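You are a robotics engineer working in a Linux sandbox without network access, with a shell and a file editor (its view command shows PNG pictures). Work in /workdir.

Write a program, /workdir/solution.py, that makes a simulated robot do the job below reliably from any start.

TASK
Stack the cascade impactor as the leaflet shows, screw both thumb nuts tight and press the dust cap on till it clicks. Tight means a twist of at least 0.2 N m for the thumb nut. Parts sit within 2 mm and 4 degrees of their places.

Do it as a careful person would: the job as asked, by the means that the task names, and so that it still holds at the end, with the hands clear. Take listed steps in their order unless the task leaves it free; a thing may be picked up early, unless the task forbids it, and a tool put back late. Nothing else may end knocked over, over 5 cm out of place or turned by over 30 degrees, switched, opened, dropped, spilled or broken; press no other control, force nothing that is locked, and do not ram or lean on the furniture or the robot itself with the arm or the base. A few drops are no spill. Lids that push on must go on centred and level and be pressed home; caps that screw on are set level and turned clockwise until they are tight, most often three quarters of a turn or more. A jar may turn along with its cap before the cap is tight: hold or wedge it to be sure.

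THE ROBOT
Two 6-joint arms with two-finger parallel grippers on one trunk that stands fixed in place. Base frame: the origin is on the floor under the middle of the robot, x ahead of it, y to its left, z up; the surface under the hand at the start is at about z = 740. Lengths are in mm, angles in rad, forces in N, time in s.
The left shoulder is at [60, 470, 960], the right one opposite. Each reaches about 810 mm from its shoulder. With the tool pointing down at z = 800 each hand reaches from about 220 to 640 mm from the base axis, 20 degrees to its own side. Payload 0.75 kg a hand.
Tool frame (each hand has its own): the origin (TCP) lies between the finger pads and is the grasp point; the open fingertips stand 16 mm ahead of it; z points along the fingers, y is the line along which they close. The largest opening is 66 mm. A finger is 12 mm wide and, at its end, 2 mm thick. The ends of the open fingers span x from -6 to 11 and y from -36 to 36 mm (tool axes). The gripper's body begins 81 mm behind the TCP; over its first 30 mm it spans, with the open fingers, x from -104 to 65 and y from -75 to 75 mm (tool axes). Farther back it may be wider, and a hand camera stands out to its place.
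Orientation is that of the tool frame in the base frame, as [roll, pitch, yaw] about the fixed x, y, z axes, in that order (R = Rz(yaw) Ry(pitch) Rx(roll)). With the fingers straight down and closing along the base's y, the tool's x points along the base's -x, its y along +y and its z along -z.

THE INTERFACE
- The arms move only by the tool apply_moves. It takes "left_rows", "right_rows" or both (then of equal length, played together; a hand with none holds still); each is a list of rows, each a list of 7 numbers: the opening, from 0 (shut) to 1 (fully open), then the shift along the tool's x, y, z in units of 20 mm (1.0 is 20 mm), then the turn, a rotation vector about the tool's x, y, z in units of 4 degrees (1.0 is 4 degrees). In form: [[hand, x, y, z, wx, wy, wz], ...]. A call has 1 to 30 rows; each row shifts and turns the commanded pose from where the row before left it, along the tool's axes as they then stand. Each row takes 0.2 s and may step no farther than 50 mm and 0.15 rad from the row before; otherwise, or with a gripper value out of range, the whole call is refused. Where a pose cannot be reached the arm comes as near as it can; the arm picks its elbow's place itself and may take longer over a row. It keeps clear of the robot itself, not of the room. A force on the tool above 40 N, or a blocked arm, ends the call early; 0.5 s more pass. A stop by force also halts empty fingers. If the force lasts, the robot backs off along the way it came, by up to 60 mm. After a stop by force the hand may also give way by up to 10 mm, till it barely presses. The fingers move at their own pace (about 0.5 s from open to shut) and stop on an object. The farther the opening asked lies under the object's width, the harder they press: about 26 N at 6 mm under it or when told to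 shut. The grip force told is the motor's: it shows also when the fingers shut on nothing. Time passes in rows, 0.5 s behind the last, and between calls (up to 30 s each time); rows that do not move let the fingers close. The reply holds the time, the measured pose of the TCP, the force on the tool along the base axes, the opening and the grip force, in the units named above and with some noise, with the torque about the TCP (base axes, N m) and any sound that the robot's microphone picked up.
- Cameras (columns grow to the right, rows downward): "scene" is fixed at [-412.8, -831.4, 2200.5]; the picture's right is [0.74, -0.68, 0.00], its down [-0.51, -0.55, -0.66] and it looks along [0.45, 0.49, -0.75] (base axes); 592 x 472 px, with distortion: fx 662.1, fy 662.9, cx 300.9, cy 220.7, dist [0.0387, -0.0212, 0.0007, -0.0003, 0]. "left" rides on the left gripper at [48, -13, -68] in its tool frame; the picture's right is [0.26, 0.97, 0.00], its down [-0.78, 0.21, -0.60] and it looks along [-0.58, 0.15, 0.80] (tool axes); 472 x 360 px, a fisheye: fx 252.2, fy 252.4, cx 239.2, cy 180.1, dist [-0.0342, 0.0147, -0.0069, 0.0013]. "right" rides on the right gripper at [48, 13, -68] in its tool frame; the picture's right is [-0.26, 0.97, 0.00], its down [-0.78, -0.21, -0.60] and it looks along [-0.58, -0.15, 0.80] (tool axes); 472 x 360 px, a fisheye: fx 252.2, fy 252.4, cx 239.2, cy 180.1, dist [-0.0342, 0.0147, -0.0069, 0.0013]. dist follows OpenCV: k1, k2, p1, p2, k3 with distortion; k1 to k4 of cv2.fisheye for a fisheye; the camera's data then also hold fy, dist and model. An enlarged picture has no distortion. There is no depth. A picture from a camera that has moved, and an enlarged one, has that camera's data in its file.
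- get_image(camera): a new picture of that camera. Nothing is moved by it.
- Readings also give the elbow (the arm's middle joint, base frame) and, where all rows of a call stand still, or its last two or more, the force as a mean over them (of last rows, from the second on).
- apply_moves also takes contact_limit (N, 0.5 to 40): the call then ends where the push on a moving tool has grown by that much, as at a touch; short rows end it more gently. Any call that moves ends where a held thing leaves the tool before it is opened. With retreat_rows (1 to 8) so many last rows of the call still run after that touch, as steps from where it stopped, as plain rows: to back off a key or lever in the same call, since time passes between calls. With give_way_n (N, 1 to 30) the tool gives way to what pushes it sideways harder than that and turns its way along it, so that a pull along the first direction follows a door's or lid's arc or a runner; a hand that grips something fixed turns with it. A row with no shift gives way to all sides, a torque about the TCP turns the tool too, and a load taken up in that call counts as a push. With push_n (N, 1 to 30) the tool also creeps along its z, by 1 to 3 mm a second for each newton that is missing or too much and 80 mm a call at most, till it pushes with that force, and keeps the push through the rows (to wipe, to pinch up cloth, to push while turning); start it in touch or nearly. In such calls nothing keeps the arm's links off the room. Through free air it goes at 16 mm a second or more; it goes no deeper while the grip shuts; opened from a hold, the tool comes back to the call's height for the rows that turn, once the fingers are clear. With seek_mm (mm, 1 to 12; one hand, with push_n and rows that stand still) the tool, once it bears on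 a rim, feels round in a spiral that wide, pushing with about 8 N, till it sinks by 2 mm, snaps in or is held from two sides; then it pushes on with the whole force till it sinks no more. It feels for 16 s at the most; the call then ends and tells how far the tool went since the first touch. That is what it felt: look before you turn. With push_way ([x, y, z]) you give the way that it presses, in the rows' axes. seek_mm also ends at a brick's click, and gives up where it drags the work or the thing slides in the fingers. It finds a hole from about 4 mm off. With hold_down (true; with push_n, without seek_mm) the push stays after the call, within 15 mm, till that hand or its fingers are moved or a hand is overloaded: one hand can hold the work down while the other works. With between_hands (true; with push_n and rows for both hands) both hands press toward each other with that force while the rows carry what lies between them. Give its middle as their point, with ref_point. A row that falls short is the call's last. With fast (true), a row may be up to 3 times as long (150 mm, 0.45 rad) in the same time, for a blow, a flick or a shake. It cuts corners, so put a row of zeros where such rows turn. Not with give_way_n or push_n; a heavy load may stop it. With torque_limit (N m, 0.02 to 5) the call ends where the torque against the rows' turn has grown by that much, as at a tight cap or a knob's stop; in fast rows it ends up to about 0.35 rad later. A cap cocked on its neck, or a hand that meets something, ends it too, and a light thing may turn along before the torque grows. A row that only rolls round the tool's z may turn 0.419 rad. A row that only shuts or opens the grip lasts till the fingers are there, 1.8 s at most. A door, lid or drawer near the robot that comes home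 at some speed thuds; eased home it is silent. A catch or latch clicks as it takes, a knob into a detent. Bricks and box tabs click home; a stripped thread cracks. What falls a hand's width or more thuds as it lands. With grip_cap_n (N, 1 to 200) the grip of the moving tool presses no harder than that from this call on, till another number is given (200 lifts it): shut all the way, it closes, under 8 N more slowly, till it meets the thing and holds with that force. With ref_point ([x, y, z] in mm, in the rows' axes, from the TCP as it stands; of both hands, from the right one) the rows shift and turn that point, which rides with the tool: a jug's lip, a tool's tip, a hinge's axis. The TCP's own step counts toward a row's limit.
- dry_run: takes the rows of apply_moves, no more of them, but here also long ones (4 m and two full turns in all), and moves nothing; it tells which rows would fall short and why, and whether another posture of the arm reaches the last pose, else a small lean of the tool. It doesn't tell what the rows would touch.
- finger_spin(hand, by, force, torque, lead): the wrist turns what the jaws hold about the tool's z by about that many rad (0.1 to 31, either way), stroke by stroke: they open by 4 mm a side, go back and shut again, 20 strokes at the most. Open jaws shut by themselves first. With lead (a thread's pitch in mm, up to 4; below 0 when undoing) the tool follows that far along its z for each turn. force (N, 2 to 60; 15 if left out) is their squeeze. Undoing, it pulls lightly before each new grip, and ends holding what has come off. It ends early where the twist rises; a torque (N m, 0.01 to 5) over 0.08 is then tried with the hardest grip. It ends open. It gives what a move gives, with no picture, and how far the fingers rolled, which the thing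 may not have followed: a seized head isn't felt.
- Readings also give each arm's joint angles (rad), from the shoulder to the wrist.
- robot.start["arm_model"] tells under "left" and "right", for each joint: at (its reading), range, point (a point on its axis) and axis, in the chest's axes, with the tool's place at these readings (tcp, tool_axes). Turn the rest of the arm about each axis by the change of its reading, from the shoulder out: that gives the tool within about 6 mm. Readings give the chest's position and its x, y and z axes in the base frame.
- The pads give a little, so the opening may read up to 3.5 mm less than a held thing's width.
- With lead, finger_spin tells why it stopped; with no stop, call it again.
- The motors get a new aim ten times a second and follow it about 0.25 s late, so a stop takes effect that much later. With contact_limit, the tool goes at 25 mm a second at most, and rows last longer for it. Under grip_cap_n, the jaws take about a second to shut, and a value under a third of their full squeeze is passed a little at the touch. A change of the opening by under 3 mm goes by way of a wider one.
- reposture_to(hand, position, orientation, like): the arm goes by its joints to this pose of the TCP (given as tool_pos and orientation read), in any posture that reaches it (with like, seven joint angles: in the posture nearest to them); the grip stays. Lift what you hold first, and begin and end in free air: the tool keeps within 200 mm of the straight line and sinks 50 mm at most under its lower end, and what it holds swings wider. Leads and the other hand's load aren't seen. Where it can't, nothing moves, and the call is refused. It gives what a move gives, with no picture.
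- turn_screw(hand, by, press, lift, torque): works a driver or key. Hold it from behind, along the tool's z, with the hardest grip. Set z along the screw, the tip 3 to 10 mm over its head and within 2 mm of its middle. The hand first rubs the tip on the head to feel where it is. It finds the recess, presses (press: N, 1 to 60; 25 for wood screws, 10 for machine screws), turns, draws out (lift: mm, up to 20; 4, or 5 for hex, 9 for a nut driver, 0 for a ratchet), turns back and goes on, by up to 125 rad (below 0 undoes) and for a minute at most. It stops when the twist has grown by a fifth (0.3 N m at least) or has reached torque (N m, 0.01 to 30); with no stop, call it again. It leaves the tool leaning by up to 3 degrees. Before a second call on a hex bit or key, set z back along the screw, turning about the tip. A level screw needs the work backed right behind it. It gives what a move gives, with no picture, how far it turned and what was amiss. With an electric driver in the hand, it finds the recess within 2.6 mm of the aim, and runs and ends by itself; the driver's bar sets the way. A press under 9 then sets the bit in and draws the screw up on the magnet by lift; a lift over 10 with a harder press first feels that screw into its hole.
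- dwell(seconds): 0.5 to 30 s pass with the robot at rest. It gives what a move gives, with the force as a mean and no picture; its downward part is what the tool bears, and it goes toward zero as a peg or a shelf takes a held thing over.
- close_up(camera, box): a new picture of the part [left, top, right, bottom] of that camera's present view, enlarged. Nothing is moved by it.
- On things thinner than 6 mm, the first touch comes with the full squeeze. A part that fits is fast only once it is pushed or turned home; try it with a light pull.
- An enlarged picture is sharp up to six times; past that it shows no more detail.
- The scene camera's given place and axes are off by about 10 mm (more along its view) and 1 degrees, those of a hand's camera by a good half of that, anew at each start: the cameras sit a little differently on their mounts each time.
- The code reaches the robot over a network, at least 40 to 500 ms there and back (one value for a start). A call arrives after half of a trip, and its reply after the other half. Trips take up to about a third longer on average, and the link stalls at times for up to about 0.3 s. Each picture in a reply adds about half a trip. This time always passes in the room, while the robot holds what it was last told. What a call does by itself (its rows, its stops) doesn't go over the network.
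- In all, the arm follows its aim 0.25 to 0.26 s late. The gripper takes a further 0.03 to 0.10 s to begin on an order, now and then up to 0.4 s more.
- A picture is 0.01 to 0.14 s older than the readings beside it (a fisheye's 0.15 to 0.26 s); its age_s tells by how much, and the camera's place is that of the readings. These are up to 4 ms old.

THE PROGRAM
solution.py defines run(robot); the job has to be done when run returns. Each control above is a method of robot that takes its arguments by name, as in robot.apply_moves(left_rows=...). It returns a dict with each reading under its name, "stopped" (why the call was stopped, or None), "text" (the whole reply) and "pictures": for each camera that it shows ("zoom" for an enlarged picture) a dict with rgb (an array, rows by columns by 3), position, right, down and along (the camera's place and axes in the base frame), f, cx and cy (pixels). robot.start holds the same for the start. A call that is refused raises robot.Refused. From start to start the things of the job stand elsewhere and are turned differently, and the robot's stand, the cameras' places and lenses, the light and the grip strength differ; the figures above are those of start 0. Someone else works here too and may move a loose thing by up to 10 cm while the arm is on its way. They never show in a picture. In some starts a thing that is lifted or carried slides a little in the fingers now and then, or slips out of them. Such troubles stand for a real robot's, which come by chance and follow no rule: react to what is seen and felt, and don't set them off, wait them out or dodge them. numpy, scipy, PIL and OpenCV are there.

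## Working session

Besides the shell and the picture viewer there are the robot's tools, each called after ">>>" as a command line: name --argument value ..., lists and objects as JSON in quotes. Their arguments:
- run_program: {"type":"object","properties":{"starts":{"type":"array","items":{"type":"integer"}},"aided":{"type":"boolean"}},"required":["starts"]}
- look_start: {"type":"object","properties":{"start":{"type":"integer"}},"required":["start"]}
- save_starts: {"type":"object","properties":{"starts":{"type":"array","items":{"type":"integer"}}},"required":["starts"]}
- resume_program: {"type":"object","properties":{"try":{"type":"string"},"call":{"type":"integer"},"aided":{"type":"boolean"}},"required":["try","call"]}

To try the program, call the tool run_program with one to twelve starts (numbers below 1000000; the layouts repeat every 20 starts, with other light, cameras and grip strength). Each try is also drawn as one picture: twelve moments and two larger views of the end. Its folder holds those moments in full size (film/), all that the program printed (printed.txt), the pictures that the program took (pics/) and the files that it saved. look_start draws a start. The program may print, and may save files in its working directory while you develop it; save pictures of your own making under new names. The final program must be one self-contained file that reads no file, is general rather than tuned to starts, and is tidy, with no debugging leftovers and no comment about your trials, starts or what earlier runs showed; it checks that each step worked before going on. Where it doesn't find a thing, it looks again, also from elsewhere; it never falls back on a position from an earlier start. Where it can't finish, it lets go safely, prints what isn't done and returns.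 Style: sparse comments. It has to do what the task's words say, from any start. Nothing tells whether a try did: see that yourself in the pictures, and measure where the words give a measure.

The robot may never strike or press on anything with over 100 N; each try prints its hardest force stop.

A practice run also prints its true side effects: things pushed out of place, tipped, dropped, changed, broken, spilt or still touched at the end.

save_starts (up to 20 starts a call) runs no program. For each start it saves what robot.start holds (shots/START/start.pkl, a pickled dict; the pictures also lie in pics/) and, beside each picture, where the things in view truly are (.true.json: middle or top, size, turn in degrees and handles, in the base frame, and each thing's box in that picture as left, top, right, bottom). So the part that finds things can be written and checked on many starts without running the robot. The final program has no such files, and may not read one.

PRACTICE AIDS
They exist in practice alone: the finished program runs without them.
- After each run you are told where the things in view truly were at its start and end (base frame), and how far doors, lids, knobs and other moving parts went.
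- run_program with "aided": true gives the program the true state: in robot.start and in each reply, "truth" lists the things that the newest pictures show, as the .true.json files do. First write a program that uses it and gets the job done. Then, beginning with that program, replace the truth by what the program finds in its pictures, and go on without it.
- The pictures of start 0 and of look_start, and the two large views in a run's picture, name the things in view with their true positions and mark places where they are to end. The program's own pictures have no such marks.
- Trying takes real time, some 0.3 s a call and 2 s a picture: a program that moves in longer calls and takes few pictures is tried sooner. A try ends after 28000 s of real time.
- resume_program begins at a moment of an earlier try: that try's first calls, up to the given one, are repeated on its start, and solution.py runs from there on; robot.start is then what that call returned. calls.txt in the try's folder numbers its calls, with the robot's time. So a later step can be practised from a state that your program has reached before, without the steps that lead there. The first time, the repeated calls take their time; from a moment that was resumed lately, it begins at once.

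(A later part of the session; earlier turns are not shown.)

```bash
cd /workdir && cat src/g_world.py
```

```text
from f_colour import *
import itertools
from harness import note  # dev

# Per arm: joint offsets, sag under weight, the root's pose, the hand's pose, and what is left over nearby.
ARM_ERRORS = np.r_[[0.05] * 6, [0.003, 0.006, 0.015, 0.015], [5.0] * 3, [0.012] * 3, [1.0] * 3, [0.006] * 3,
                   [0.5] * 3, [0.002] * 3]
LEFT_OVER = slice(22, 28)


def weight_torques(side, q):
    axes, points = joint_axes(side, q)
    loads = ((7.8, 0.3 * points[1] + 0.7 * points[2], 2), (7.4, (points[2] + points[3]) / 2, 3),
             (7.8, points[3] + 80 * axes[5], 6))
    torques = np.zeros(6)
    for weight, place, joints in loads:
        lever = place - points[:joints]
        torques[:joints] += weight * (axes[:joints, 1] * lever[:, 0] - axes[:joints, 0] * lever[:, 1]) / 1000
    return torques


def camera_mount(side):
    s = 1 if side == 'right' else -1
    axes = [[-0.256 * s, -0.7757, -0.577], [0.9667, -0.2053 * s, -0.1528 * s], [0, -0.5967, 0.8024]]
    return frame(rot(rotvec(axes)), [47.7, 12.65 * s, -68.3])


class Thing:
    def __init__(self, name, slot):
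        self.name, self.kind, self.slot = name, KINDS[name], slot
        self.solids = list(self.kind.solids)
        self.known = False
        self.loose, self.built_in = True, False


class World:
    """A Kalman filter over both arms' errors and the places of the things on the table."""

    def __init__(self):
        n = len(ARM_ERRORS)
        self.arm_slot = {'left': slice(0, n), 'right': slice(n, 2 * n)}
        names = [name for name, kind in KINDS.items() for _ in range(kind.count)]
        self.things = [Thing(name, slice(2 * n + 3 * k, 2 * n + 3 * k + 3)) for k, name in enumerate(names)]
        self.base = self.named('base')[0]
        self.mount = {side: camera_mount(side) for side in SHOULDER}
        self.x = np.zeros(2 * n + 3 * len(names))
        self.leaflet = None
        self.loosen()

    def named(self, name):
        return [t for t in self.things if t.name == name]

    def on_table(self):
        return [t for t in self.things if t.known and t.loose]

    def covers(self, thing, point):
        return distance(thing.solids, apply(inv(self.pose(thing)), (*point[:2], TABLE + 7))) < 5

    def loosen(self):
        self.P = np.diag(np.square(np.r_[ARM_ERRORS, ARM_ERRORS, [30, 30, 0.2] * len(self.things)]))
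        self.last_q = {}

    def put(self, thing, T, doubt):
        k = thing.slot
        self.x[k], self.P[k], self.P[:, k] = (*T[:2, 3], np.arctan2(T[1, 0], T[0, 0])), 0, 0
        self.P[k, k] = np.diag(np.square([doubt, doubt, doubt / 100]))
        thing.known = True

    def unsettle(self, thing, doubt):
        self.P[thing.slot, thing.slot] += np.diag(np.square([doubt, doubt, doubt / 100]))

    def pose(self, thing):
        x, y, yaw = self.x[thing.slot]
        return frame(rot_z(yaw), (x, y, TABLE))

    def ends(self, side, e):
        root = frame(None, SHOULDER[side]) @ frame(rot(e[13:16]), e[10:13]) @ frame(None, -SHOULDER[side])
        return root, frame(rot(e[19:22]), e[16:19])

    def bend(self, side, q, e):
        return e[:6] + np.r_[0, e[6:10], 0] * weight_torques(side, q)

    def tool(self, side, q, e=None):
        """The tool's true pose at these joint readings."""
        e = self.x[self.arm_slot[side]] if e is None else e
        root, hand = self.ends(side, e)
        return nudge(root @ forward(side, q + self.bend(side, q, e)) @ hand, e[LEFT_OVER])

    def joints(self, side, T, near=None, margin=0.02):
        """The joint readings at which the tool truly has this pose."""
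        e = self.x[self.arm_slot[side]]
        root, hand = self.ends(side, e)
        true = inverse(side, inv(root) @ nudge(T, -e[LEFT_OVER]) @ inv(hand), near)
        if true is None:
            return None
        q = true - self.bend(side, true - e[:6], e)
        straight = np.arctan2(UPPER_ARM[0], UPPER_ARM[2])
        free = np.all(q > Q_LOW + margin) and np.all(q < Q_HIGH - margin)
        return q if free and min(q[2], true[2]) > straight + 0.1 + 2 * margin else None

    def enter(self, view):
        """Lets the left-over error fade with the way travelled since this arm's last picture."""
        side = view.side
        keep = np.exp(-np.linalg.norm(view.q - self.last_q.get(side, view.q + 9)) / 0.7)
        k = np.arange(len(self.x))[self.arm_slot[side]][LEFT_OVER]
        self.x[k] *= keep
        self.P[k] *= keep
        self.P[:, k] *= keep
        self.P[k, k] += (1.06 - keep**2) * ARM_ERRORS[LEFT_OVER] ** 2
        self.last_q[side] = view.q
        e = self.x[self.arm_slot[side]]
        T = self.tool(side, view.q)
        view.sway = np.stack([difference(self.tool(side, view.q, e + d), T) / d.sum()
                              for d in np.diag(ARM_ERRORS / 100)], 1)
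        view.pose = T @ self.mount[side]

    def sensitivity(self, view, thing):
        """How the thing's seeming pose in this picture depends on the state."""
        lever = self.pose(thing)[:3, 3] - (view.pose @ inv(self.mount[view.side]))[:3, 3]
        A = np.zeros((6, len(self.x)))
        A[:, self.arm_slot[view.side]] = -np.r_[view.sway[:3] + np.cross(view.sway[3:].T, lever).T, view.sway[3:]]
        A[[0, 1, 5], thing.slot] = np.eye(3)
        return A

    def block(self, view, thing):
        """Tells the picture what may stand between its camera and this thing."""
        eye, goal = view.pose[:3, 3], self.pose(thing)[:3, 3]
        line = np.linspace(eye, goal, 15)
        view.blockers = list(view.carried)
        for other in self.on_table():
            T = self.pose(other)
            low = line[line[:, 2] < TABLE + other.kind.height + 5]
            if other is not thing and np.linalg.norm(T[:2, 3] - eye[:2]) < np.linalg.norm((goal - eye)[:2]) + 30 and \
                    np.linalg.norm(low[:, :2] - T[:2, 3], axis=1).min() < other.kind.radius + thing.kind.radius:
                view.blockers.append((other.solids, inv(view.pose) @ T))

    def measure(self, view, thing, start=None):
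        """Fits a thing where it is expected, or at `start`."""
        T = self.pose(thing)
        self.block(view, thing)
        A = self.sensitivity(view, thing)
        slack = A @ self.P @ A.T + spread(0.4, 0.004)
        far = np.linalg.norm(T[:3, 3] - view.pose[:3, 3])
        if start is None:
            doubt = np.sqrt(np.linalg.eigvalsh(slack[:3, :3])[-1])
            start = T
            if doubt * view.f[0] / far > 0.8 and thing is not self.base:
                start = view.search(thing.solids, T, int(np.clip(3 * doubt * view.f[0] / far, 3, 16)))[1]
        widths = (4, 3, 2, 1.5, 1, 1) if thing is self.base else (2.5, 1.5, 1, 1)
        return view.fit(thing.solids, start, 2 * slack, T, widths)

    def absorb(self, view, thing, fit):
        """Takes a fit into the filter, unless it is poor or contradicts what is known."""
        if fit.match < 0.4 or fit.shown < (0.1 if thing is self.base else 0.5):
            return False
        A = self.sensitivity(view, thing)
        floor = spread(0.1, 0.001) if thing is self.base else spread(0.15, 0.01)
        sight = fit.pose[:3, 3] - view.pose[:3, 3]
        floor[:3, :3] += (np.outer(sight, sight) * (0.35 / thing.kind.radius) ** 2 + 0.2**2 * np.eye(3)) * (sight @ sight) / view.f[0] ** 2
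        temper = np.linalg.inv(np.eye(6) + fit.information @ floor)
        H = temper @ fit.information
        b = H @ difference(fit.pose, self.pose(thing)) + temper @ fit.slope
        C = A @ self.P @ A.T
        S = np.linalg.inv(np.eye(6) + H @ C)
        if (S @ b) @ (C + floor) @ (S @ b) > 40:
            return False
        gain = self.P @ A.T @ S
        self.x += gain @ b
        self.P -= gain @ H @ A @ self.P
        self.P = (self.P + self.P.T) / 2
        view.pose = self.tool(view.side, view.q) @ self.mount[view.side]
        return True

    def confirm(self, view, thing):
        return self.absorb(view, thing, self.measure(view, thing))

    def candidates(self, view, plan, thing):
        """Fits of such a thing wherever the picture shows one standing on the table, best first."""
        name, kind, solids = thing.name, thing.kind, thing.solids
        view.blockers = view.carried
        if name == 'yoke bar':
            guesses = [[frame(rot_z(yaw), (*p, TABLE))] for p, yaw in plan.bars()]
        elif name == 'base' and len(solids) > len(kind.solids):
            last = self.pose(thing)
            guesses = [[frame(rot_z(turn) @ last[:3, :3], (*p, TABLE)) for turn in np.radians(np.arange(-40, 41, 4))]
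                       for p in plan.covered(last[:2, 3], 125, 38)]
        elif name == 'base':
            eye = view.pose[:3, 3]
            guesses = [[frame(rot_z(yaw), (*(p + (eye[:2] - p) * 12 / (eye[2] - TABLE)), TABLE))
                        for yaw in np.radians(np.arange(0, 180, 4))] for p in plan.spots(kind.zones)[:2]]
        else:
            guesses = [[frame(None, (*p, TABLE))] for p in plan.spots(kind.zones)]
        fits = []
        for group in guesses:
            outline = solids[:2] if name == 'base' else solids
            reach = int((14 if name == 'base' else 8) * view.f[0] / np.linalg.norm(group[0][:3, 3] - view.pose[:3, 3]))
            T = max((view.search(outline, T, reach, (0.96, 1.0, 1.04)) for T in group), key=lambda found: found[0])[1]
            fit = view.fit(outline, T, spread(8.0, (0.02, 0.02, 0.1)))
            if name == 'base':
                fit = view.fit(solids, fit.pose, spread(8.0, (0.02, 0.02, 0.1)), widths=(4, 3, 2, 1.5, 1, 1))
            if fit.match > 0.42 and fit.shown > 0.6:
                fits.append(fit)
        return sorted(fits, key=lambda fit: -fit.match)

    def anchor(self, view):
        """Ties a picture to the parts that are alone in their colour."""
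        self.enter(view)
        plan, to_camera = Plan(view), inv(view.pose)
        found = [(thing, self.candidates(view, plan, thing)) for thing in self.things if thing.name in LANDMARKS]
        for thing, fits in sorted((f for f in found if f[1]), key=lambda f: -f[1][0].match):
            T = view.pose @ to_camera @ fits[0].pose
            was_known = thing.known
            if not was_known:
                self.put(thing, T, 30.0)
            thing.known = self.absorb(view, thing, self.measure(view, thing, T)) or was_known

    def locate(self, views, things):
        """Puts each thing where most of these pictures show one of its kind that is not yet accounted for."""
        for view in views:
            view.pose = self.tool(view.side, view.q) @ self.mount[view.side]
        plans, sightings = [Plan(view) for view in views], {}
        for thing in things:
            thing.known = False
        for thing in things:
            if thing.name not in sightings:
                sightings[thing.name] = [f for pair in zip(views, plans) for f in self.candidates(*pair, thing)]
            fits = [f for f in sightings[thing.name] if not any(self.covers(t, f.pose[:3, 3]) for t in self.on_table())]
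            groups = [[g for g in fits if np.linalg.norm(g.pose[:2, 3] - f.pose[:2, 3]) < 12] for f in fits]
            if groups:
                best = max(groups, key=lambda group: sum(f.match**3 for f in group))
                self.put(thing, max(best, key=lambda f: f.match * f.information[0, 0]).pose, 5.0)
        return plans

    def survey(self, views):
        for view in views:
            self.anchor(view)
        self.leaflet = find_leaflet(self.locate(views, self.things))
        self.loosen()
        for view in views:
            self.update(view)

    def review(self, views):
        """Finds anew what these pictures do not show in its place."""
        for thing in self.on_table():
            self.unsettle(thing, 1.0)
        seen = [thing for view in views for thing in self.update(view)]
        lost = [thing for thing in self.things if thing.loose and seen.count(thing) < 2]
        note('review', [(t.name, seen.count(t)) for t in self.things if t.loose], 'lost', [t.name for t in lost])  # dev
        if lost:
            self.locate(views, lost)
            for view, thing in itertools.product(views, lost):
                thing.known = thing.known or thing in seen
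                if thing.known:
                    self.enter(view)
                    self.confirm(view, thing)
        note('found', [(t.name, t.known, self.x[t.slot]) for t in lost])  # dev

    def update(self, view, first=()):
        """Refines the state on the nearest things in a picture; gives those that it shows where expected."""
        self.enter(view)
        far = {t: np.linalg.norm(self.pose(t)[:3, 3] - view.pose[:3, 3]) for t in self.on_table()}
        near = sorted((t for t in far if far[t] < 460), key=lambda t: (t not in first, far[t]))
        return [t for t in near if self.confirm(view, t)]

    def find_mount(self, views):
        """Where the camera truly sits on the hand, from the outline of the open fingers."""
        nominal, fits = camera_mount(views[0].side), []
        for view in views:
            view.pose, fingers = nominal, [Fingers(view.gap)]
            T = view.search(fingers, np.eye(4), 45, np.arange(0.84, 1.19, 0.02))[1]
            fits.append(view.fit(fingers, T, spread(5.0, 0.006), np.eye(4)))
        best = max(f.match for f in fits)
        shift = np.median([difference(f.pose, np.eye(4)) for f in fits if f.match >= 0.9 * best], 0)
        self.mount[views[0].side] = inv(nudge(np.eye(4), shift)) @ nominal

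    def mask_fingers(self, view):
        to_camera, gap = inv(self.mount[view.side]), view.gap
        view.blockers = view.carried = [([SolidFingers(gap)], to_camera)]
        covered = np.zeros((view.h, view.w), np.uint8)
        for side in (-1, 1):
            rings = Fingers(gap).sections(side)
            rings = np.concatenate([rings, (rings + rings[:, [1, 3, 0, 2]]) / 2], 1)
            for pair in zip(rings, rings[1:]):
                uv = view.project(apply(to_camera, np.vstack(pair)))
                cv2.fillConvexPoly(covered, cv2.convexHull(np.clip(uv, -3000, 3000).astype(np.int32)), 1)
        view.uncovered = 1 - cv2.dilate(covered, np.ones((7, 7), np.uint8))
```

```bash
cd /workdir && cat src/h_arm.py src/i_plan.py
```

```text
from g_world import *

FULL_GAP = 66.0
COMPLIANCE = np.array([3, 2.7, 2.6, 15, 15, 30]) / 1000
ROW_SHIFT, ROW_TURN = 20.0, np.radians(4)


class Setback(Exception):
    """A step did not go as planned."""


class Stopped(Setback):
    """The robot ended a move early."""


def joint_distance(a, b):
    """Roughly how far the hand's parts move between two postures, in mm."""
    return max(np.linalg.norm((b - a) * [500, 450, 350, 200, 250, 150]), 0.1)


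class Arm:
    """Moves one arm by joint readings, allowing for its sag and friction."""

    def __init__(self, side, robot, world):
        self.side, self.robot, self.world = side, robot, world
        self.opening = FULL_GAP
        self.trim, self.drag = np.zeros(6), np.zeros(6)
        self.way = np.zeros(6)
        self.load, self.grip = None, None
        self.outward = np.sign(SHOULDER[side][1])
        self.rest = inverse(side, frame(leaning(-0.6 * self.outward, -0.2), (300, 420 * self.outward, 1010)))
        self.read(robot.start)
        self.aim = self.q.copy()

    def read(self, reply):
        side = self.side
        told = frame(Rotation.from_euler('xyz', reply[side + '_orientation']).as_matrix(), reply[side + '_tool_pos'])
        coarse = np.array(reply[side + '_joint angles'])[[0, 1, 3, 4, 5, 6]]
        if side == 'left':
            coarse = coarse * [-1, 1, 1, -1, 1, -1]
        fine = inverse(side, told, coarse, -0.1)
        self.q = coarse if fine is None or np.abs(fine - coarse).max() > 0.02 else fine
        self.gap = reply[side + '_finger_gap']
        self.force, self.torque = np.array(reply[side + '_ft_force']), np.array(reply[side + '_ft_torque'])
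        return reply

    @property
    def pose(self):
        return self.world.tool(self.side, self.q)

    def aim_for(self, q, way=0):
        """The aim at which the joints come to q, moving this way (-1 to 1) against their friction."""
        weight = weight_torques(self.side, q)
        sag = COMPLIANCE * weight + [0, 0.00175, 0, 0, 0, 0]
        friction = np.array([2, 3.75, 2.8, 1, 1.8, 1]) + np.array([0, 1, 1, 0, 0, 0]) * weight
        return q + self.trim + way * (self.drag + friction / 1000) - sag

    def play(self, aims=(), rest=2, **options):
        rows, hand = [], float(np.clip(self.opening / FULL_GAP, 0, 1))
        for aim in aims:
            stride = difference(forward(self.side, aim), forward(self.side, self.aim))
            parts = int(max(np.linalg.norm(stride[:3]) / 45, np.linalg.norm(stride[3:]) / 0.135)) + 1
            for q in np.linspace(self.aim, aim, parts + 1)[1:]:
                step = inv(forward(self.side, self.aim)) @ forward(self.side, q)
                rows.append(np.r_[hand, step[:3, 3] / ROW_SHIFT, rotvec(step[:3, :3]) / ROW_TURN].tolist())
                self.aim = q
        rows += [[hand] + [0.0] * 6] * rest
        for k in range(0, len(rows), 30):
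            reply = self.read(self.robot.apply_moves(**{self.side + '_rows': rows[k:k + 30]}, **options))
            if reply['stopped']:
                self.aim = self.q
                raise Stopped(f"{self.side} arm stopped: {reply['stopped']}")
        return reply

    def reposture(self, q):
        T = forward(self.side, q)
        self.read(self.robot.reposture_to(hand=self.side, position=T[:3, 3].tolist(),
                                          orientation=Rotation.from_matrix(T[:3, :3]).as_euler('xyz').tolist()))
        self.aim = q

    def follow(self, waypoints, step=25.0):
        """Passes through joint readings, easing in and out."""
        route = np.array([self.q, *waypoints])
        marks = np.cumsum([0] + [joint_distance(a, b) for a, b in zip(route, route[1:])])
        count = int(marks[-1] / step) + 3
        speed = np.minimum(np.minimum(np.arange(count), np.arange(count)[::-1]) + 0.5, 3)
        run = np.cumsum(speed) / speed.sum() * marks[-1]
        self.play([self.aim_for(q) for q in np.stack([np.interp(run, marks, joint) for joint in route.T], 1)])

    def joints(self, T, near=None):
        q = self.world.joints(self.side, T, self.q if near is None else near, 0.0)
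        if q is None:
            raise Setback(f'{self.side} arm cannot reach {np.round(T[:3, 3])}')
        return q

    def glide(self, T, step=5.0, **options):
        """Goes slowly along a straight line to a pose."""
        here = self.pose
        change = difference(T, here)
        turn = np.linalg.norm(change[3:])
        count = int(max(np.linalg.norm(change[:3]) / step, turn / 0.05)) + 2
        route = [self.joints(nudge(here, change * t)) for t in np.sin(np.linspace(0, np.pi / 2, count + 1))]
        way = self.joints(nudge(here, change * np.repeat([1, turn > 0.02], 3))) - self.q
        self.way = way = np.clip(way / 0.0007, -1, 1)
        aims = [self.aim_for(q, way) for q in route[1:]]
        return self.play([self.aim_for(route[0], way / 2), *aims, aims[-1], self.aim_for(route[-1])], rest=0, **options)

    def sweep(self, poses, **options):
        """Follows a curve closely, leading each joint against its friction."""
        route = [self.q]
        for T in poses:
            route.append(self.joints(T, route[-1]))
        ways = np.clip(np.gradient(route[1:], axis=0) / 0.001, -1, 1)
        aims = [self.aim_for(q, way) for q, way in zip(route[1:], ways)]
        return self.play([*aims, self.aim_for(route[-1])], rest=0, **options)

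    def settle(self, T, within=0.5, tries=5):
        """Corrects what friction has left of the way to a pose."""
        for _ in range(tries):
            miss = difference(T, self.pose)
            turn = np.linalg.norm(miss[3:])
            if np.linalg.norm(miss[:3] / within) < 1 and turn < 0.02:
                return True
            short = np.clip(self.joints(nudge(self.pose, miss * np.repeat([1, 0.4], 3))) - self.q, -0.008, 0.008)
            self.trim += 0.3 * short
            self.drag = np.clip(self.drag + 0.25 * short * self.way, -0.002, 0.006)
            self.glide(T)
        return False

    def press(self, q, point, force):
        """Loads the soft joints so that the hand, staying at q, pushes straight down at this point."""
        axes, points = joint_axes(self.side, q)
        torques = (np.cross(point - points, -force * UP) * axes).sum(1) / 1000
        return self.play(np.linspace(self.aim, self.aim_for(q) + COMPLIANCE * torques, 4)[1:], rest=0)

    def look(self):
        view = EdgeView(self.robot.get_image(camera=self.side)['pictures'][self.side])
        view.side, view.q, view.gap = self.side, self.q, self.gap
        return view
from h_arm import *
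import itertools

STAND_FRONT, STAND_TOP, WALL_BEHIND_LEAFLET = 178.0, 840.0, 120.0
LEAST_WRIST_BEND = 0.33


def prism(outline, y_from, y_to, spacing=11.0):
    """Points over a body with this (x, z) outline."""
    outline = np.array(outline, float)
    rim = np.vstack([np.linspace(a, b, int(np.linalg.norm(b - a) / spacing) + 1, endpoint=False)
                     for a, b in zip(outline, np.roll(outline, -1, 0))])
    ys = np.linspace(y_from, y_to, int((y_to - y_from) / spacing) + 2)
    return np.array([(x, y, z) for x, z in rim for y in ys] +
                    [(x, y, z) for x, z in (rim[::2] + rim.mean(0)) / 2 for y in (y_from, y_to)])


def hand_body(side):
    y = 15 if side == 'right' else -15
    return np.vstack([prism([(-20, -70), (20, -70), (20, -100), (-20, -100)], -76, 76),
                      prism([(42, -77), (55, -67), (70, -86), (55, -98), (25, -110)], y - 11, y + 11),
                      prism([(-20, -90), (-105, -97), (-118, -119), (-80, -142), (-25, -125)], -29, 29),
                      prism([(-28, -110), (28, -110), (28, -225), (-28, -225)], -30, 30, 20)])


def finger_points(gap):
    sections = np.concatenate([Fingers(gap).sections(side) for side in (-1, 1)], 1)
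    return np.vstack([sections, (sections[1:] + sections[:-1]) / 2]).reshape(-1, 3)


def outline_points(solids):
    return np.vstack([s.fixed[::4, :3] for s in solids])


class Planner:
    """Keeps one arm, and what it holds, clear of the room."""

    def __init__(self, arm):
        self.arm, self.world = arm, arm.world
        self.body = hand_body(arm.side)

    def cloud(self, gap, load=None, grip=None):
        held = [apply(grip, outline_points(load.solids))] if load else []
        return np.vstack([self.body, finger_points(gap), *held])

    def reach(self, T, margin=0.03):
        q = self.world.joints(self.arm.side, T, margin=margin)
        return q if q is not None and q[4] > LEAST_WRIST_BEND else None

    def clearance(self, postures, cloud, ignore=(), table=True):
        world, side = self.world, self.arm.side
        P, girth = [], []
        for q in postures:
            T = world.tool(side, q)
            P += [apply(T, cloud), np.linspace(apply(T, (0, 0, -HAND_LENGTH)), elbow_of(side, q), 12)]
            girth += [np.zeros(len(cloud)), np.full(12, 45.0)]
        P, girth = np.vstack(P), np.concatenate(girth)
        x, y, z = apply(inv(world.leaflet), P).T
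        face = z * np.sin(LEAFLET_LEAN) - x * np.cos(LEAFLET_LEAN)
        gaps = [beyond(face - 8, np.abs(y) - LEAFLET_HALF_WIDTH - 12, z - LEAFLET_HEIGHT, x - 120) - girth,
                beyond(P[:, 0] - STAND_FRONT, P[:, 2] - STAND_TOP) - girth,
                world.leaflet[0, 3] + WALL_BEHIND_LEAFLET - P[:, 0] - girth]
        if table:
            gaps.append(P[:, 2] - TABLE - girth)
        for thing in world.on_table():
            T = world.pose(thing)
            near = P[:, 2] - girth < TABLE + thing.kind.height + 70
            near &= np.hypot(P[:, 0] - T[0, 3], P[:, 1] - T[1, 3]) - girth < thing.kind.radius + 30
            if thing not in ignore and near.any():
                gaps.append(distance(thing.solids, apply(inv(T), P[near])) - girth[near])
        return min(g.min() for g in gaps)

    def route(self, goal, margin=14.0):
        """Joint waypoints to the goal by the shortest way that stays clear."""
        arm = self.arm
        cloud = self.cloud(max(arm.gap, arm.opening), arm.load, arm.grip)
        nodes = [arm.q, goal, arm.rest]
        for q in (arm.q, goal, (arm.q + goal) / 2):
            T = self.world.tool(arm.side, q)
            inward = unit((SHOULDER[arm.side] - T[:3, 3]) * [1, 1, 0])
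            for rise, shift in itertools.product((0, 35, 80, 150, 230), (0, 90 * inward, -70 * T[:3, 2] * [1, 1, 0])):
                via = self.reach(frame(T[:3, :3], T[:3, 3] + rise * UP + shift))
                if via is not None and self.clearance([via], cloud) > margin:
                    nodes.append(via)
        ends = [min(self.clearance([q], cloud) - 2, margin) for q in nodes[:2]]
        length = np.array([[joint_distance(a, b) for b in nodes] for a in nodes])
        slack = {}

        def spare(i, j):
            if (i, j) not in slack:
                wanted = min([margin] + [ends[k] for k in (i, j) if k < 2])
                slack[i, j] = self.clearance(np.linspace(nodes[i], nodes[j], int(length[i, j] / 12) + 2), cloud) - wanted
            return slack[i, j]

        paths = [(0, *vias, 1) for n in range(3) for vias in itertools.permutations(range(2, len(nodes)), n)]
        for path in sorted(paths, key=lambda p: sum(length[leg] + 10 for leg in zip(p, p[1:]))):
            if all(spare(*leg) >= 0 for leg in zip(path, path[1:])):
                return [nodes[k] for k in path[1:]]
        raise Setback(f'no free way for the {arm.side} arm')
```

```bash
cd /workdir && cat src/j_hand.py src/k_job.py
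```

```text
from i_plan import *
from harness import note  # dev

PAD = np.array([3.7, 0.0, 10.0])
TIGHT = 0.24
Grasp = namedtuple('Grasp', 'cost hand heading lean q roll', defaults=[0.0])


def wide(kind):
    return min(kind.width + 16, FULL_GAP)


def grip_pose(kind, place, heading, lean, roll=0.0):
    R = rot(roll * rot_z(heading)[:3, 0]) @ leaning(heading, lean)
    lowest = min((R @ (x, 0, FINGERTIP))[2] for x in FINGER[0, 1:3])
    height = max(kind.tip_height, 1 + wide(kind) / 2 * abs(roll))
    return frame(R, place + np.r_[-(R @ PAD)[:2], height - lowest])


def backed(T, back, up):
    """A tool pose drawn back against its heading, and raised."""
    return frame(T[:3, :3], T[:3, 3] - back * unit(np.cross(T[:3, 1], UP)) + up * UP)


def hover(T, scale=1.0):
    return backed(T, 60 * scale * max(-T[2, 0], 0), 42 * scale * -T[2, 2])


def tilt(T):
    return np.arccos(np.clip(T[2, 2], -1, 1))


def yaw_of(T):
    return np.arctan2(T[1, 0], T[0, 0])


def heading_of(T):
    return np.arctan2(-T[0, 1], T[1, 1])


def cheapest(options):
    return sorted((o for o in options if o.cost < np.inf), key=lambda o: o.cost)


class Hand(Planner):
    """One arm with its camera: looks, picks and sets down."""

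    view, lean = None, 0.0

    def look(self, *first):
        arm, world = self.arm, self.world
        view = self.view = arm.look()
        world.mask_fingers(view, arm.gap)
        if arm.load:
            arm.grip = self.between_fingers(arm.load, arm.grip)
            view.carried.append((arm.load.solids, inv(world.mount[arm.side]) @ arm.grip))
        before = arm.pose  # dev
        seen = world.update(view, first)
        note('look', arm.side, [t.name for t in first if t not in seen], len(seen), difference(arm.pose, before) * [1, 1, 1, 1e3, 1e3, 1e3], view=view, hand=self)  # dev
        return all(t in seen for t in first)

    def between_fingers(self, thing, expected):
        """Where the last picture shows a thing in the tool's frame, though it may have slid or pivoted."""
        view, solids = self.view, thing.solids
        view.pose, view.blockers = self.world.mount[view.side], view.carried[:1]
        pivots = [frame(rot_y(a), PAD) @ frame(None, -PAD) @ expected for a in np.radians(np.arange(-30, 31, 3))]
        starts = sorted((view.search(solids, T, 16, (0.94, 0.97, 1.0, 1.03, 1.06)) for T in pivots), key=lambda s: -s[0])
        fits = [view.fit(solids, T, spread(2.0, 0.04), widths=(3, 2, 1.5, 1, 1))
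                for T in (expected, starts[0][1], starts[1][1])]
        fit = max(fits, key=lambda f: f.match + 0.03 * (f is fits[0]))
        note('load', [round(float(f.match), 2) for f in fits], difference(fit.pose, expected) * [1, 1, 1, 57.3, 57.3, 57.3], self.arm.gap)  # dev
        return fit.pose if fit.match > 0.3 else expected

    def travel(self, T):
        goal = self.reach(T, 0.0)
        if goal is None:
            raise Setback(f'{self.arm.side} arm cannot reach {np.round(T[:3, 3])}')
        self.arm.follow(self.route(goal), 18.0 if self.arm.load else 28.0)

    def park(self):
        if joint_distance(self.arm.q, self.arm.rest) > 30:
            self.arm.follow(self.route(self.arm.rest), 28.0)

    def rate(self, poses, cloud, ignore=(), least=3.0):
        """What it costs to pass through these poses (infinite if out of reach or too tight), and the first posture."""
        postures = [self.reach(T) for T in poses]
        if any(q is None for q in postures):
            return np.inf, None
        room = [self.clearance([q], cloud, ignore, table=False) for q in (*postures, (postures[0] + postures[1]) / 2)]
        if min(room) < least:
            return np.inf, None
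        strain = max(0.2 * abs(q[3]) + 0.1 * abs(q[5]) + 3 * max(0.7 - q[4], 0) + 3 * max(0.9 - q[2], 0)
                     + 2 * max(q[2] - 2.4, 0) for q in postures)
        return np.sum(6 / np.minimum(room, 20) - 0.3) + strain, postures[0]

    def grasps(self, thing, T, lean, rolls=(0,)):
        """Ways to take or leave a thing that stands on the table at this pose."""
        headings = np.radians(np.arange(-180, 180, 10))
        if thing.name == 'yoke bar':
            headings = yaw_of(T) + np.array([0, np.pi])
        cloud, found = self.cloud(wide(thing.kind)), []
        for heading, roll in itertools.product(headings, rolls):
            G = grip_pose(thing.kind, T[:3, 3], heading, lean, roll)
            cost, q = self.rate([hover(G, 1.3), G, backed(G, 0, 36)], cloud, [thing], 4.0)
            found.append(Grasp(cost + 30 * abs(roll), self, heading, lean, q, roll))
        return cheapest(found)

    def pick(self, thing, grasp):
        arm, world = self.arm, self.world

        def goal():
            return grip_pose(thing.kind, world.pose(thing)[:3, 3], grasp.heading, grasp.lean, grasp.roll)

        arm.opening, self.lean = wide(thing.kind), grasp.lean
        self.travel(hover(goal(), 1.3))
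        world.unsettle(thing, 1.5)
        if not self.look(thing):
            raise Setback(f'the {thing.name} is not where it was')
        arm.glide(backed(goal(), 0, 4), 7.0)
        if not self.look(thing):
            raise Setback(f'the {thing.name} is not between the fingers')
        arm.glide(goal())
        arm.settle(goal(), np.array([1.0, 1.0, 0.7]), 3)
        note('at grip', difference(arm.pose, goal()) * [1, 1, 1, 1e3, 1e3, 1e3])  # dev
        self.close_on(thing, world.pose(thing))
        arm.glide(backed(arm.pose, 0, 36), 7.0)
        self.look()

    def squeeze(self, thing):
        self.arm.opening = thing.kind.width - 10
        self.arm.play()
        if not -5 < self.arm.gap - thing.kind.width < 2:
            raise Setback(f'the fingers missed the {thing.name}')

    def loosen(self, thing, room=9.0):
        self.arm.opening = thing.kind.width + room
        self.arm.play()

    def turn(self, poses, warily):
        """One stroke on a nut; tells whether it met resistance."""
        try:
            for part in np.array_split(poses, len(poses) // 4 if warily else 1):
                self.arm.sweep(part, torque_limit=0.25)
                note('turned', self.arm.force, self.arm.torque * 100)  # dev
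                if warily and self.arm.torque[2] > 0.18:
                    return True
        except Stopped as stop:
            note('STOP', str(stop)[:90], self.arm.torque * 100)  # dev
            return True
        return False

    def wring(self, thing, poses):
        """Turns in small steps, at first empty to feel the wrist's own friction; gives the twist reached beyond that."""
        arm, felt = self.arm, []
        for T in poses:
            if len(felt) == 3:
                self.squeeze(thing)
            arm.play([arm.aim_for(arm.joints(T))], rest=0)
            felt.append(arm.torque[2])
            twists = np.sort(felt)[-2:] - max(np.mean(felt[:3][-2:]), 0.06)
            if twists[0] > TIGHT + 0.08:
                break
        note('wring', np.array(felt) * 100)  # dev
        self.loosen(thing)
        return twists[0]

    def close_on(self, thing, T):
        arm = self.arm
        self.squeeze(thing)
        arm.load, arm.grip, thing.loose = thing, inv(arm.pose) @ T, False
        arm.grip[:3, :3] = rot(np.cross(arm.grip[:3, 2], arm.grip[:3, 2] * [1, 0, 1])) @ arm.grip[:3, :3]
        arm.grip[1, 3] = 0

    def carrying(self, T, grasp):
        """The tool pose that brings the load upright to this pose."""
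        R, grip = leaning(grasp.heading, grasp.lean), self.arm.grip
        for _ in range(2):
            R = rot(np.cross(R @ grip[:3, 2], UP)) @ R
        if self.arm.load.name == 'yoke bar':
            x, y, _ = T[:3, :3].T @ R @ grip[:3, 0]
            R = rot_z(-np.arctan(y / x)) @ R
        return frame(R, T[:3, 3] - R @ grip[:3, 3])

    def release(self):
        thing, self.arm.load = self.arm.load, None
        self.loosen(thing, 4.0)

    def set_down(self, put, spot):
        arm, thing = self.arm, self.arm.load

        def goal():
            R = leaning(put.heading, put.lean)
            rim = thing.kind.radius * np.sin(tilt(frame(R) @ arm.grip))
            G = frame(R, spot[:3, 3] - R @ arm.grip[:3, 3] + (0.3 * rim - 1) * UP)
            return backed(G, 0, max(grip_pose(thing.kind, spot[:3, 3], put.heading, put.lean)[2, 3] - 2 - G[2, 3], 0))

        self.travel(backed(goal(), 0, 36))
        self.look()
        arm.glide(goal())
        self.world.put(thing, arm.pose @ arm.grip, 3.0)
        thing.loose = True
        self.release()
        arm.opening = wide(thing.kind)
        arm.glide(hover(arm.pose, 1.3), 7.0)
        self.look(thing)

    def back_out(self):
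        """Lets go of anything but a load, and rises clear of the work."""
        arm = self.arm
        arm.play()
        if arm.load and arm.gap < arm.load.kind.width - 6:
            arm.load = None
        if not arm.load and arm.gap > arm.opening + 3:
            arm.opening = arm.gap + 6
            arm.play()
        if joint_distance(arm.q, arm.rest) > 60:
            for rise in (45, 30, 15):
                if self.reach(backed(arm.pose, 0, rise), 0.0) is not None:
                    arm.glide(backed(arm.pose, 0, rise), 4.0)
                    break
from j_hand import *

# Where each hand looks from: x, y outward, z, heading inward, lean.
OUTLOOKS = np.array([(380, 440, 1000, 1.5, -0.45), (420, 330, 1000, 1.2, -0.3), (300, 300, 1000, 1.6, -0.3),
                     (410, 170, 1010, 1.4, -0.2), (310, 120, 1010, 1.6, -0.15), (360, 30, 1020, 1.5, 0.0)])
OUTLOOK_SHIFTS = [(0, 0, 0, 0, 0), (20, -35, 0, -0.15, 0), (-15, 40, -10, 0.1, -0.1)]
# A part's place on the base (along the rods' line, height) and how far above it the part first engages.
Step = namedtuple('Step', 'name along level entry')
STEPS = [Step('filter holder', 0, 35, SPIGOT), Step('collection plate', 0, 46, SPIGOT),
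         Step('blue stage', 0, 57, SPIGOT), Step('collection plate', 0, 71, SPIGOT),
         Step('green stage', 0, 82, SPIGOT), Step('collection plate', 0, 96, SPIGOT),
         Step('yellow stage', 0, 107, SPIGOT), Step('collection plate', 0, 121, SPIGOT),
         Step('red stage', 0, 132, SPIGOT), Step('inlet cone', 0, 146, SPIGOT), Step('yoke bar', 0, 169, 32),
         Step('thumb nut', -ROD_OFFSET, 178, 11), Step('thumb nut', ROD_OFFSET, 178, 11), Step('dust cap', 0, 188, 13)]
Transfer = namedtuple('Transfer', 'cost thing take put')


def swing(take, put):
    """How far a load tips on the way between two postures."""
    side = take.hand.arm.side
    upright = forward(side, take.q)[2, :3]
    return np.arccos(min(forward(side, (take.q + put.q) / 2)[2, :3] @ upright, 1))


def transfers(thing, takes, puts):
    return [Transfer(take.cost + put.cost + 8 * swing(take, put) + joint_distance(take.q, put.q) / 400, thing, take, put)
            for take in takes for put in puts]


def approach(G, step, hand):
    """Rings come in between the rods; other parts wait to one side, where they do not hide their place."""
    if step.entry == SPIGOT:
        return backed(G, 60, step.entry + 12)
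    return backed(G, 0, step.entry + 14) @ frame(None, (0, 25 * hand.arm.outward, 0))


def rate_delivery(G, step, hand, least=1.5):
    cloud = hand.cloud(KINDS[step.name].width + 4)
    return hand.rate([approach(G, step, hand), backed(G, 0, step.entry + 8), G], cloud, least=least)


class Bench:
    """Finds the parts on the table and gets them into a hand."""

    def __init__(self, robot):
        self.robot, self.world = robot, World()
        self.hands = [Hand(Arm(side, robot, self.world)) for side in SHOULDER]
        self.tours = 0

    def make_room(self, hand=None):
        for other in self.hands:
            if other is not hand:
                other.park()

    def tour(self):
        """Pictures of the whole table, each time from somewhat different places."""
        views, outlooks = [], OUTLOOKS + OUTLOOK_SHIFTS[self.tours % len(OUTLOOK_SHIFTS)]
        for hand in self.hands:
            arm, own = hand.arm, []
            arm.opening = FULL_GAP
            for x, y, z, heading, lean in outlooks:
                arm.follow([inverse(arm.side, frame(leaning(-heading * arm.outward, lean), (x, y * arm.outward, z)))], 35.0)
                own.append(arm.look())
            arm.follow([arm.rest], 35.0)
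            if not self.tours:
                self.world.find_mount(own)
            views += own
        for view in views:
            self.world.mask_fingers(view)
        self.tours += 1
        return views

    def prepare(self):
        for hand in self.hands:
            hand.arm.reposture(hand.arm.rest)
        self.world.survey(self.tour())
        for _ in range(2):
            if not all(thing.known for thing in self.world.things):
                self.world.review(self.tour())

    def seat(self, step):
        return self.world.pose(self.world.base) @ frame(None, (step.along, 0, step.level))

    def deliveries(self, hand, step, lean):
        seat, found = self.seat(step), []
        if step.entry == SPIGOT:
            turns = [side + skew for side in (-90, 90) for skew in (0, -5, 5, -10, 10, -15, 15)]
        else:
            turns = range(0, 360, 180 if step.name == 'yoke bar' else 10)
        for heading in yaw_of(seat) + np.radians(turns):
            cost, q = rate_delivery(grip_pose(KINDS[step.name], seat[:3, 3], heading, lean), step, hand)
            found.append(Grasp(cost, hand, heading, lean, q))
        return cheapest(found)[:4]

    def ways_in(self, step):
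        leans = (47, 52, 57) if step.entry == SPIGOT else (0, 15, 30, 45)
        found = [self.deliveries(hand, step, lean) for hand in self.hands for lean in np.radians(leans)]
        return [puts for puts in found if puts]

    def ways_off(self, thing):
        for leans, rolls in (((-30, 0, 25, 45), [0]), (range(-40, 51, 10), [0, -0.11, 0.11])):
            found = [hand.grasps(thing, self.world.pose(thing), lean, rolls)[:6]
                     for hand in self.hands for lean in np.radians(leans)]
            if any(found):
                return sorted((takes for takes in found if takes), key=lambda takes: takes[0].cost)[:6]
        return []

    def direct(self, thing, T, ways):
        return cheapest(t for puts in ways for t in transfers(thing, puts[0].hand.grasps(thing, T, puts[0].lean), puts))[:1]

    def across(self, thing, ways, spot):
        return cheapest(t for takes in ways for t in transfers(thing, takes, takes[0].hand.grasps(thing, spot, takes[0].lean)))[:1]

    def free_spots(self, thing):
        """Poses on the mat with room around them, nearest to the thing first."""
        world = self.world
        P = np.array([(x, y, TABLE + 7) for x in np.arange(280, world.leaflet[0, 3] - 50, 20) for y in range(-360, 361, 20)])
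        room = np.min([distance(t.solids, apply(inv(world.pose(t)), P)) for t in world.on_table() if t is not thing], 0)
        room = np.minimum(room, world.leaflet[0, 3] - P[:, 0]) - thing.kind.radius
        merit = np.where(room > 12, 6 * np.minimum(room, 45) - np.linalg.norm(P - world.pose(thing)[:3, 3], axis=1), -np.inf)
        while merit.max() > -np.inf:
            x, y, _ = P[merit.argmax()]
            merit[np.linalg.norm(P[:, :2] - (x, y), axis=1) < 45] = -np.inf
            for yaw in np.radians((0, 45, 90, 135) if thing.name == 'yoke bar' else (0,)):
                yield frame(rot_z(yaw), (x, y, TABLE))

    def relay(self, thing, ways, limit):
        """A move across the table that leaves the thing better placed for going in."""
        fair = min(puts[0].cost for puts in ways) + 3.5
        takes, best = self.ways_off(thing) if limit > fair else [], None
        for spot in self.free_spots(thing):
            if not takes or limit < fair:
                break
            for onward in self.direct(thing, spot, ways):
                for move in self.across(thing, takes, spot) if onward.cost < limit else []:
                    best, limit = (move, spot), onward.cost - 0.5
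        return best

    def take(self, transfer):
        hand = transfer.take.hand
        self.make_room(hand)
        note('==', transfer.thing.name, hand.arm.side, np.array([transfer.cost, transfer.take.cost, transfer.put.cost]), np.degrees([transfer.take.heading, transfer.put.heading, transfer.put.lean, transfer.take.roll, swing(transfer.take, transfer.put)]))  # dev
        hand.pick(transfer.thing, transfer.take)

    def put_aside(self, hand):
        arm, thing = hand.arm, hand.arm.load
        self.world.put(thing, arm.pose @ arm.grip, 3.0)
        held = Grasp(0.0, hand, heading_of(arm.pose), hand.lean, arm.q)
        moves = [(move, spot) for spot in itertools.islice(self.free_spots(thing), 24)
                 for move in self.across(thing, [[held]], spot)]
        if not moves:
            raise Setback(f'no free place for the {thing.name}')
        move, spot = min(moves, key=lambda m: m[0].cost)
        hand.set_down(move.put, spot)

    def fetch(self, step):
        """Picks up a part for this step, handing it on over the table where that helps."""
        world, ways = self.world, self.ways_in(step)
        things = [t for t in world.named(step.name) if t in world.on_table()]
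        if not things or not world.base.known:
            raise Setback(f"the {'base' if things else step.name} is not in sight")
        plans = cheapest(t for thing in things for t in self.direct(thing, world.pose(thing), ways))
        for thing in things if ways else []:
            relay = self.relay(thing, ways, plans[0].cost - 4 if plans else np.inf)
            if relay:
                move, spot = relay
                self.take(move)
                move.put.hand.set_down(move.put, spot)
                plans = self.direct(thing, world.pose(thing), self.ways_in(step))
                break
        if not plans:
            raise Setback(f'no way to bring the {step.name} to its place')
        self.take(plans[0])
        return plans[0].put
```

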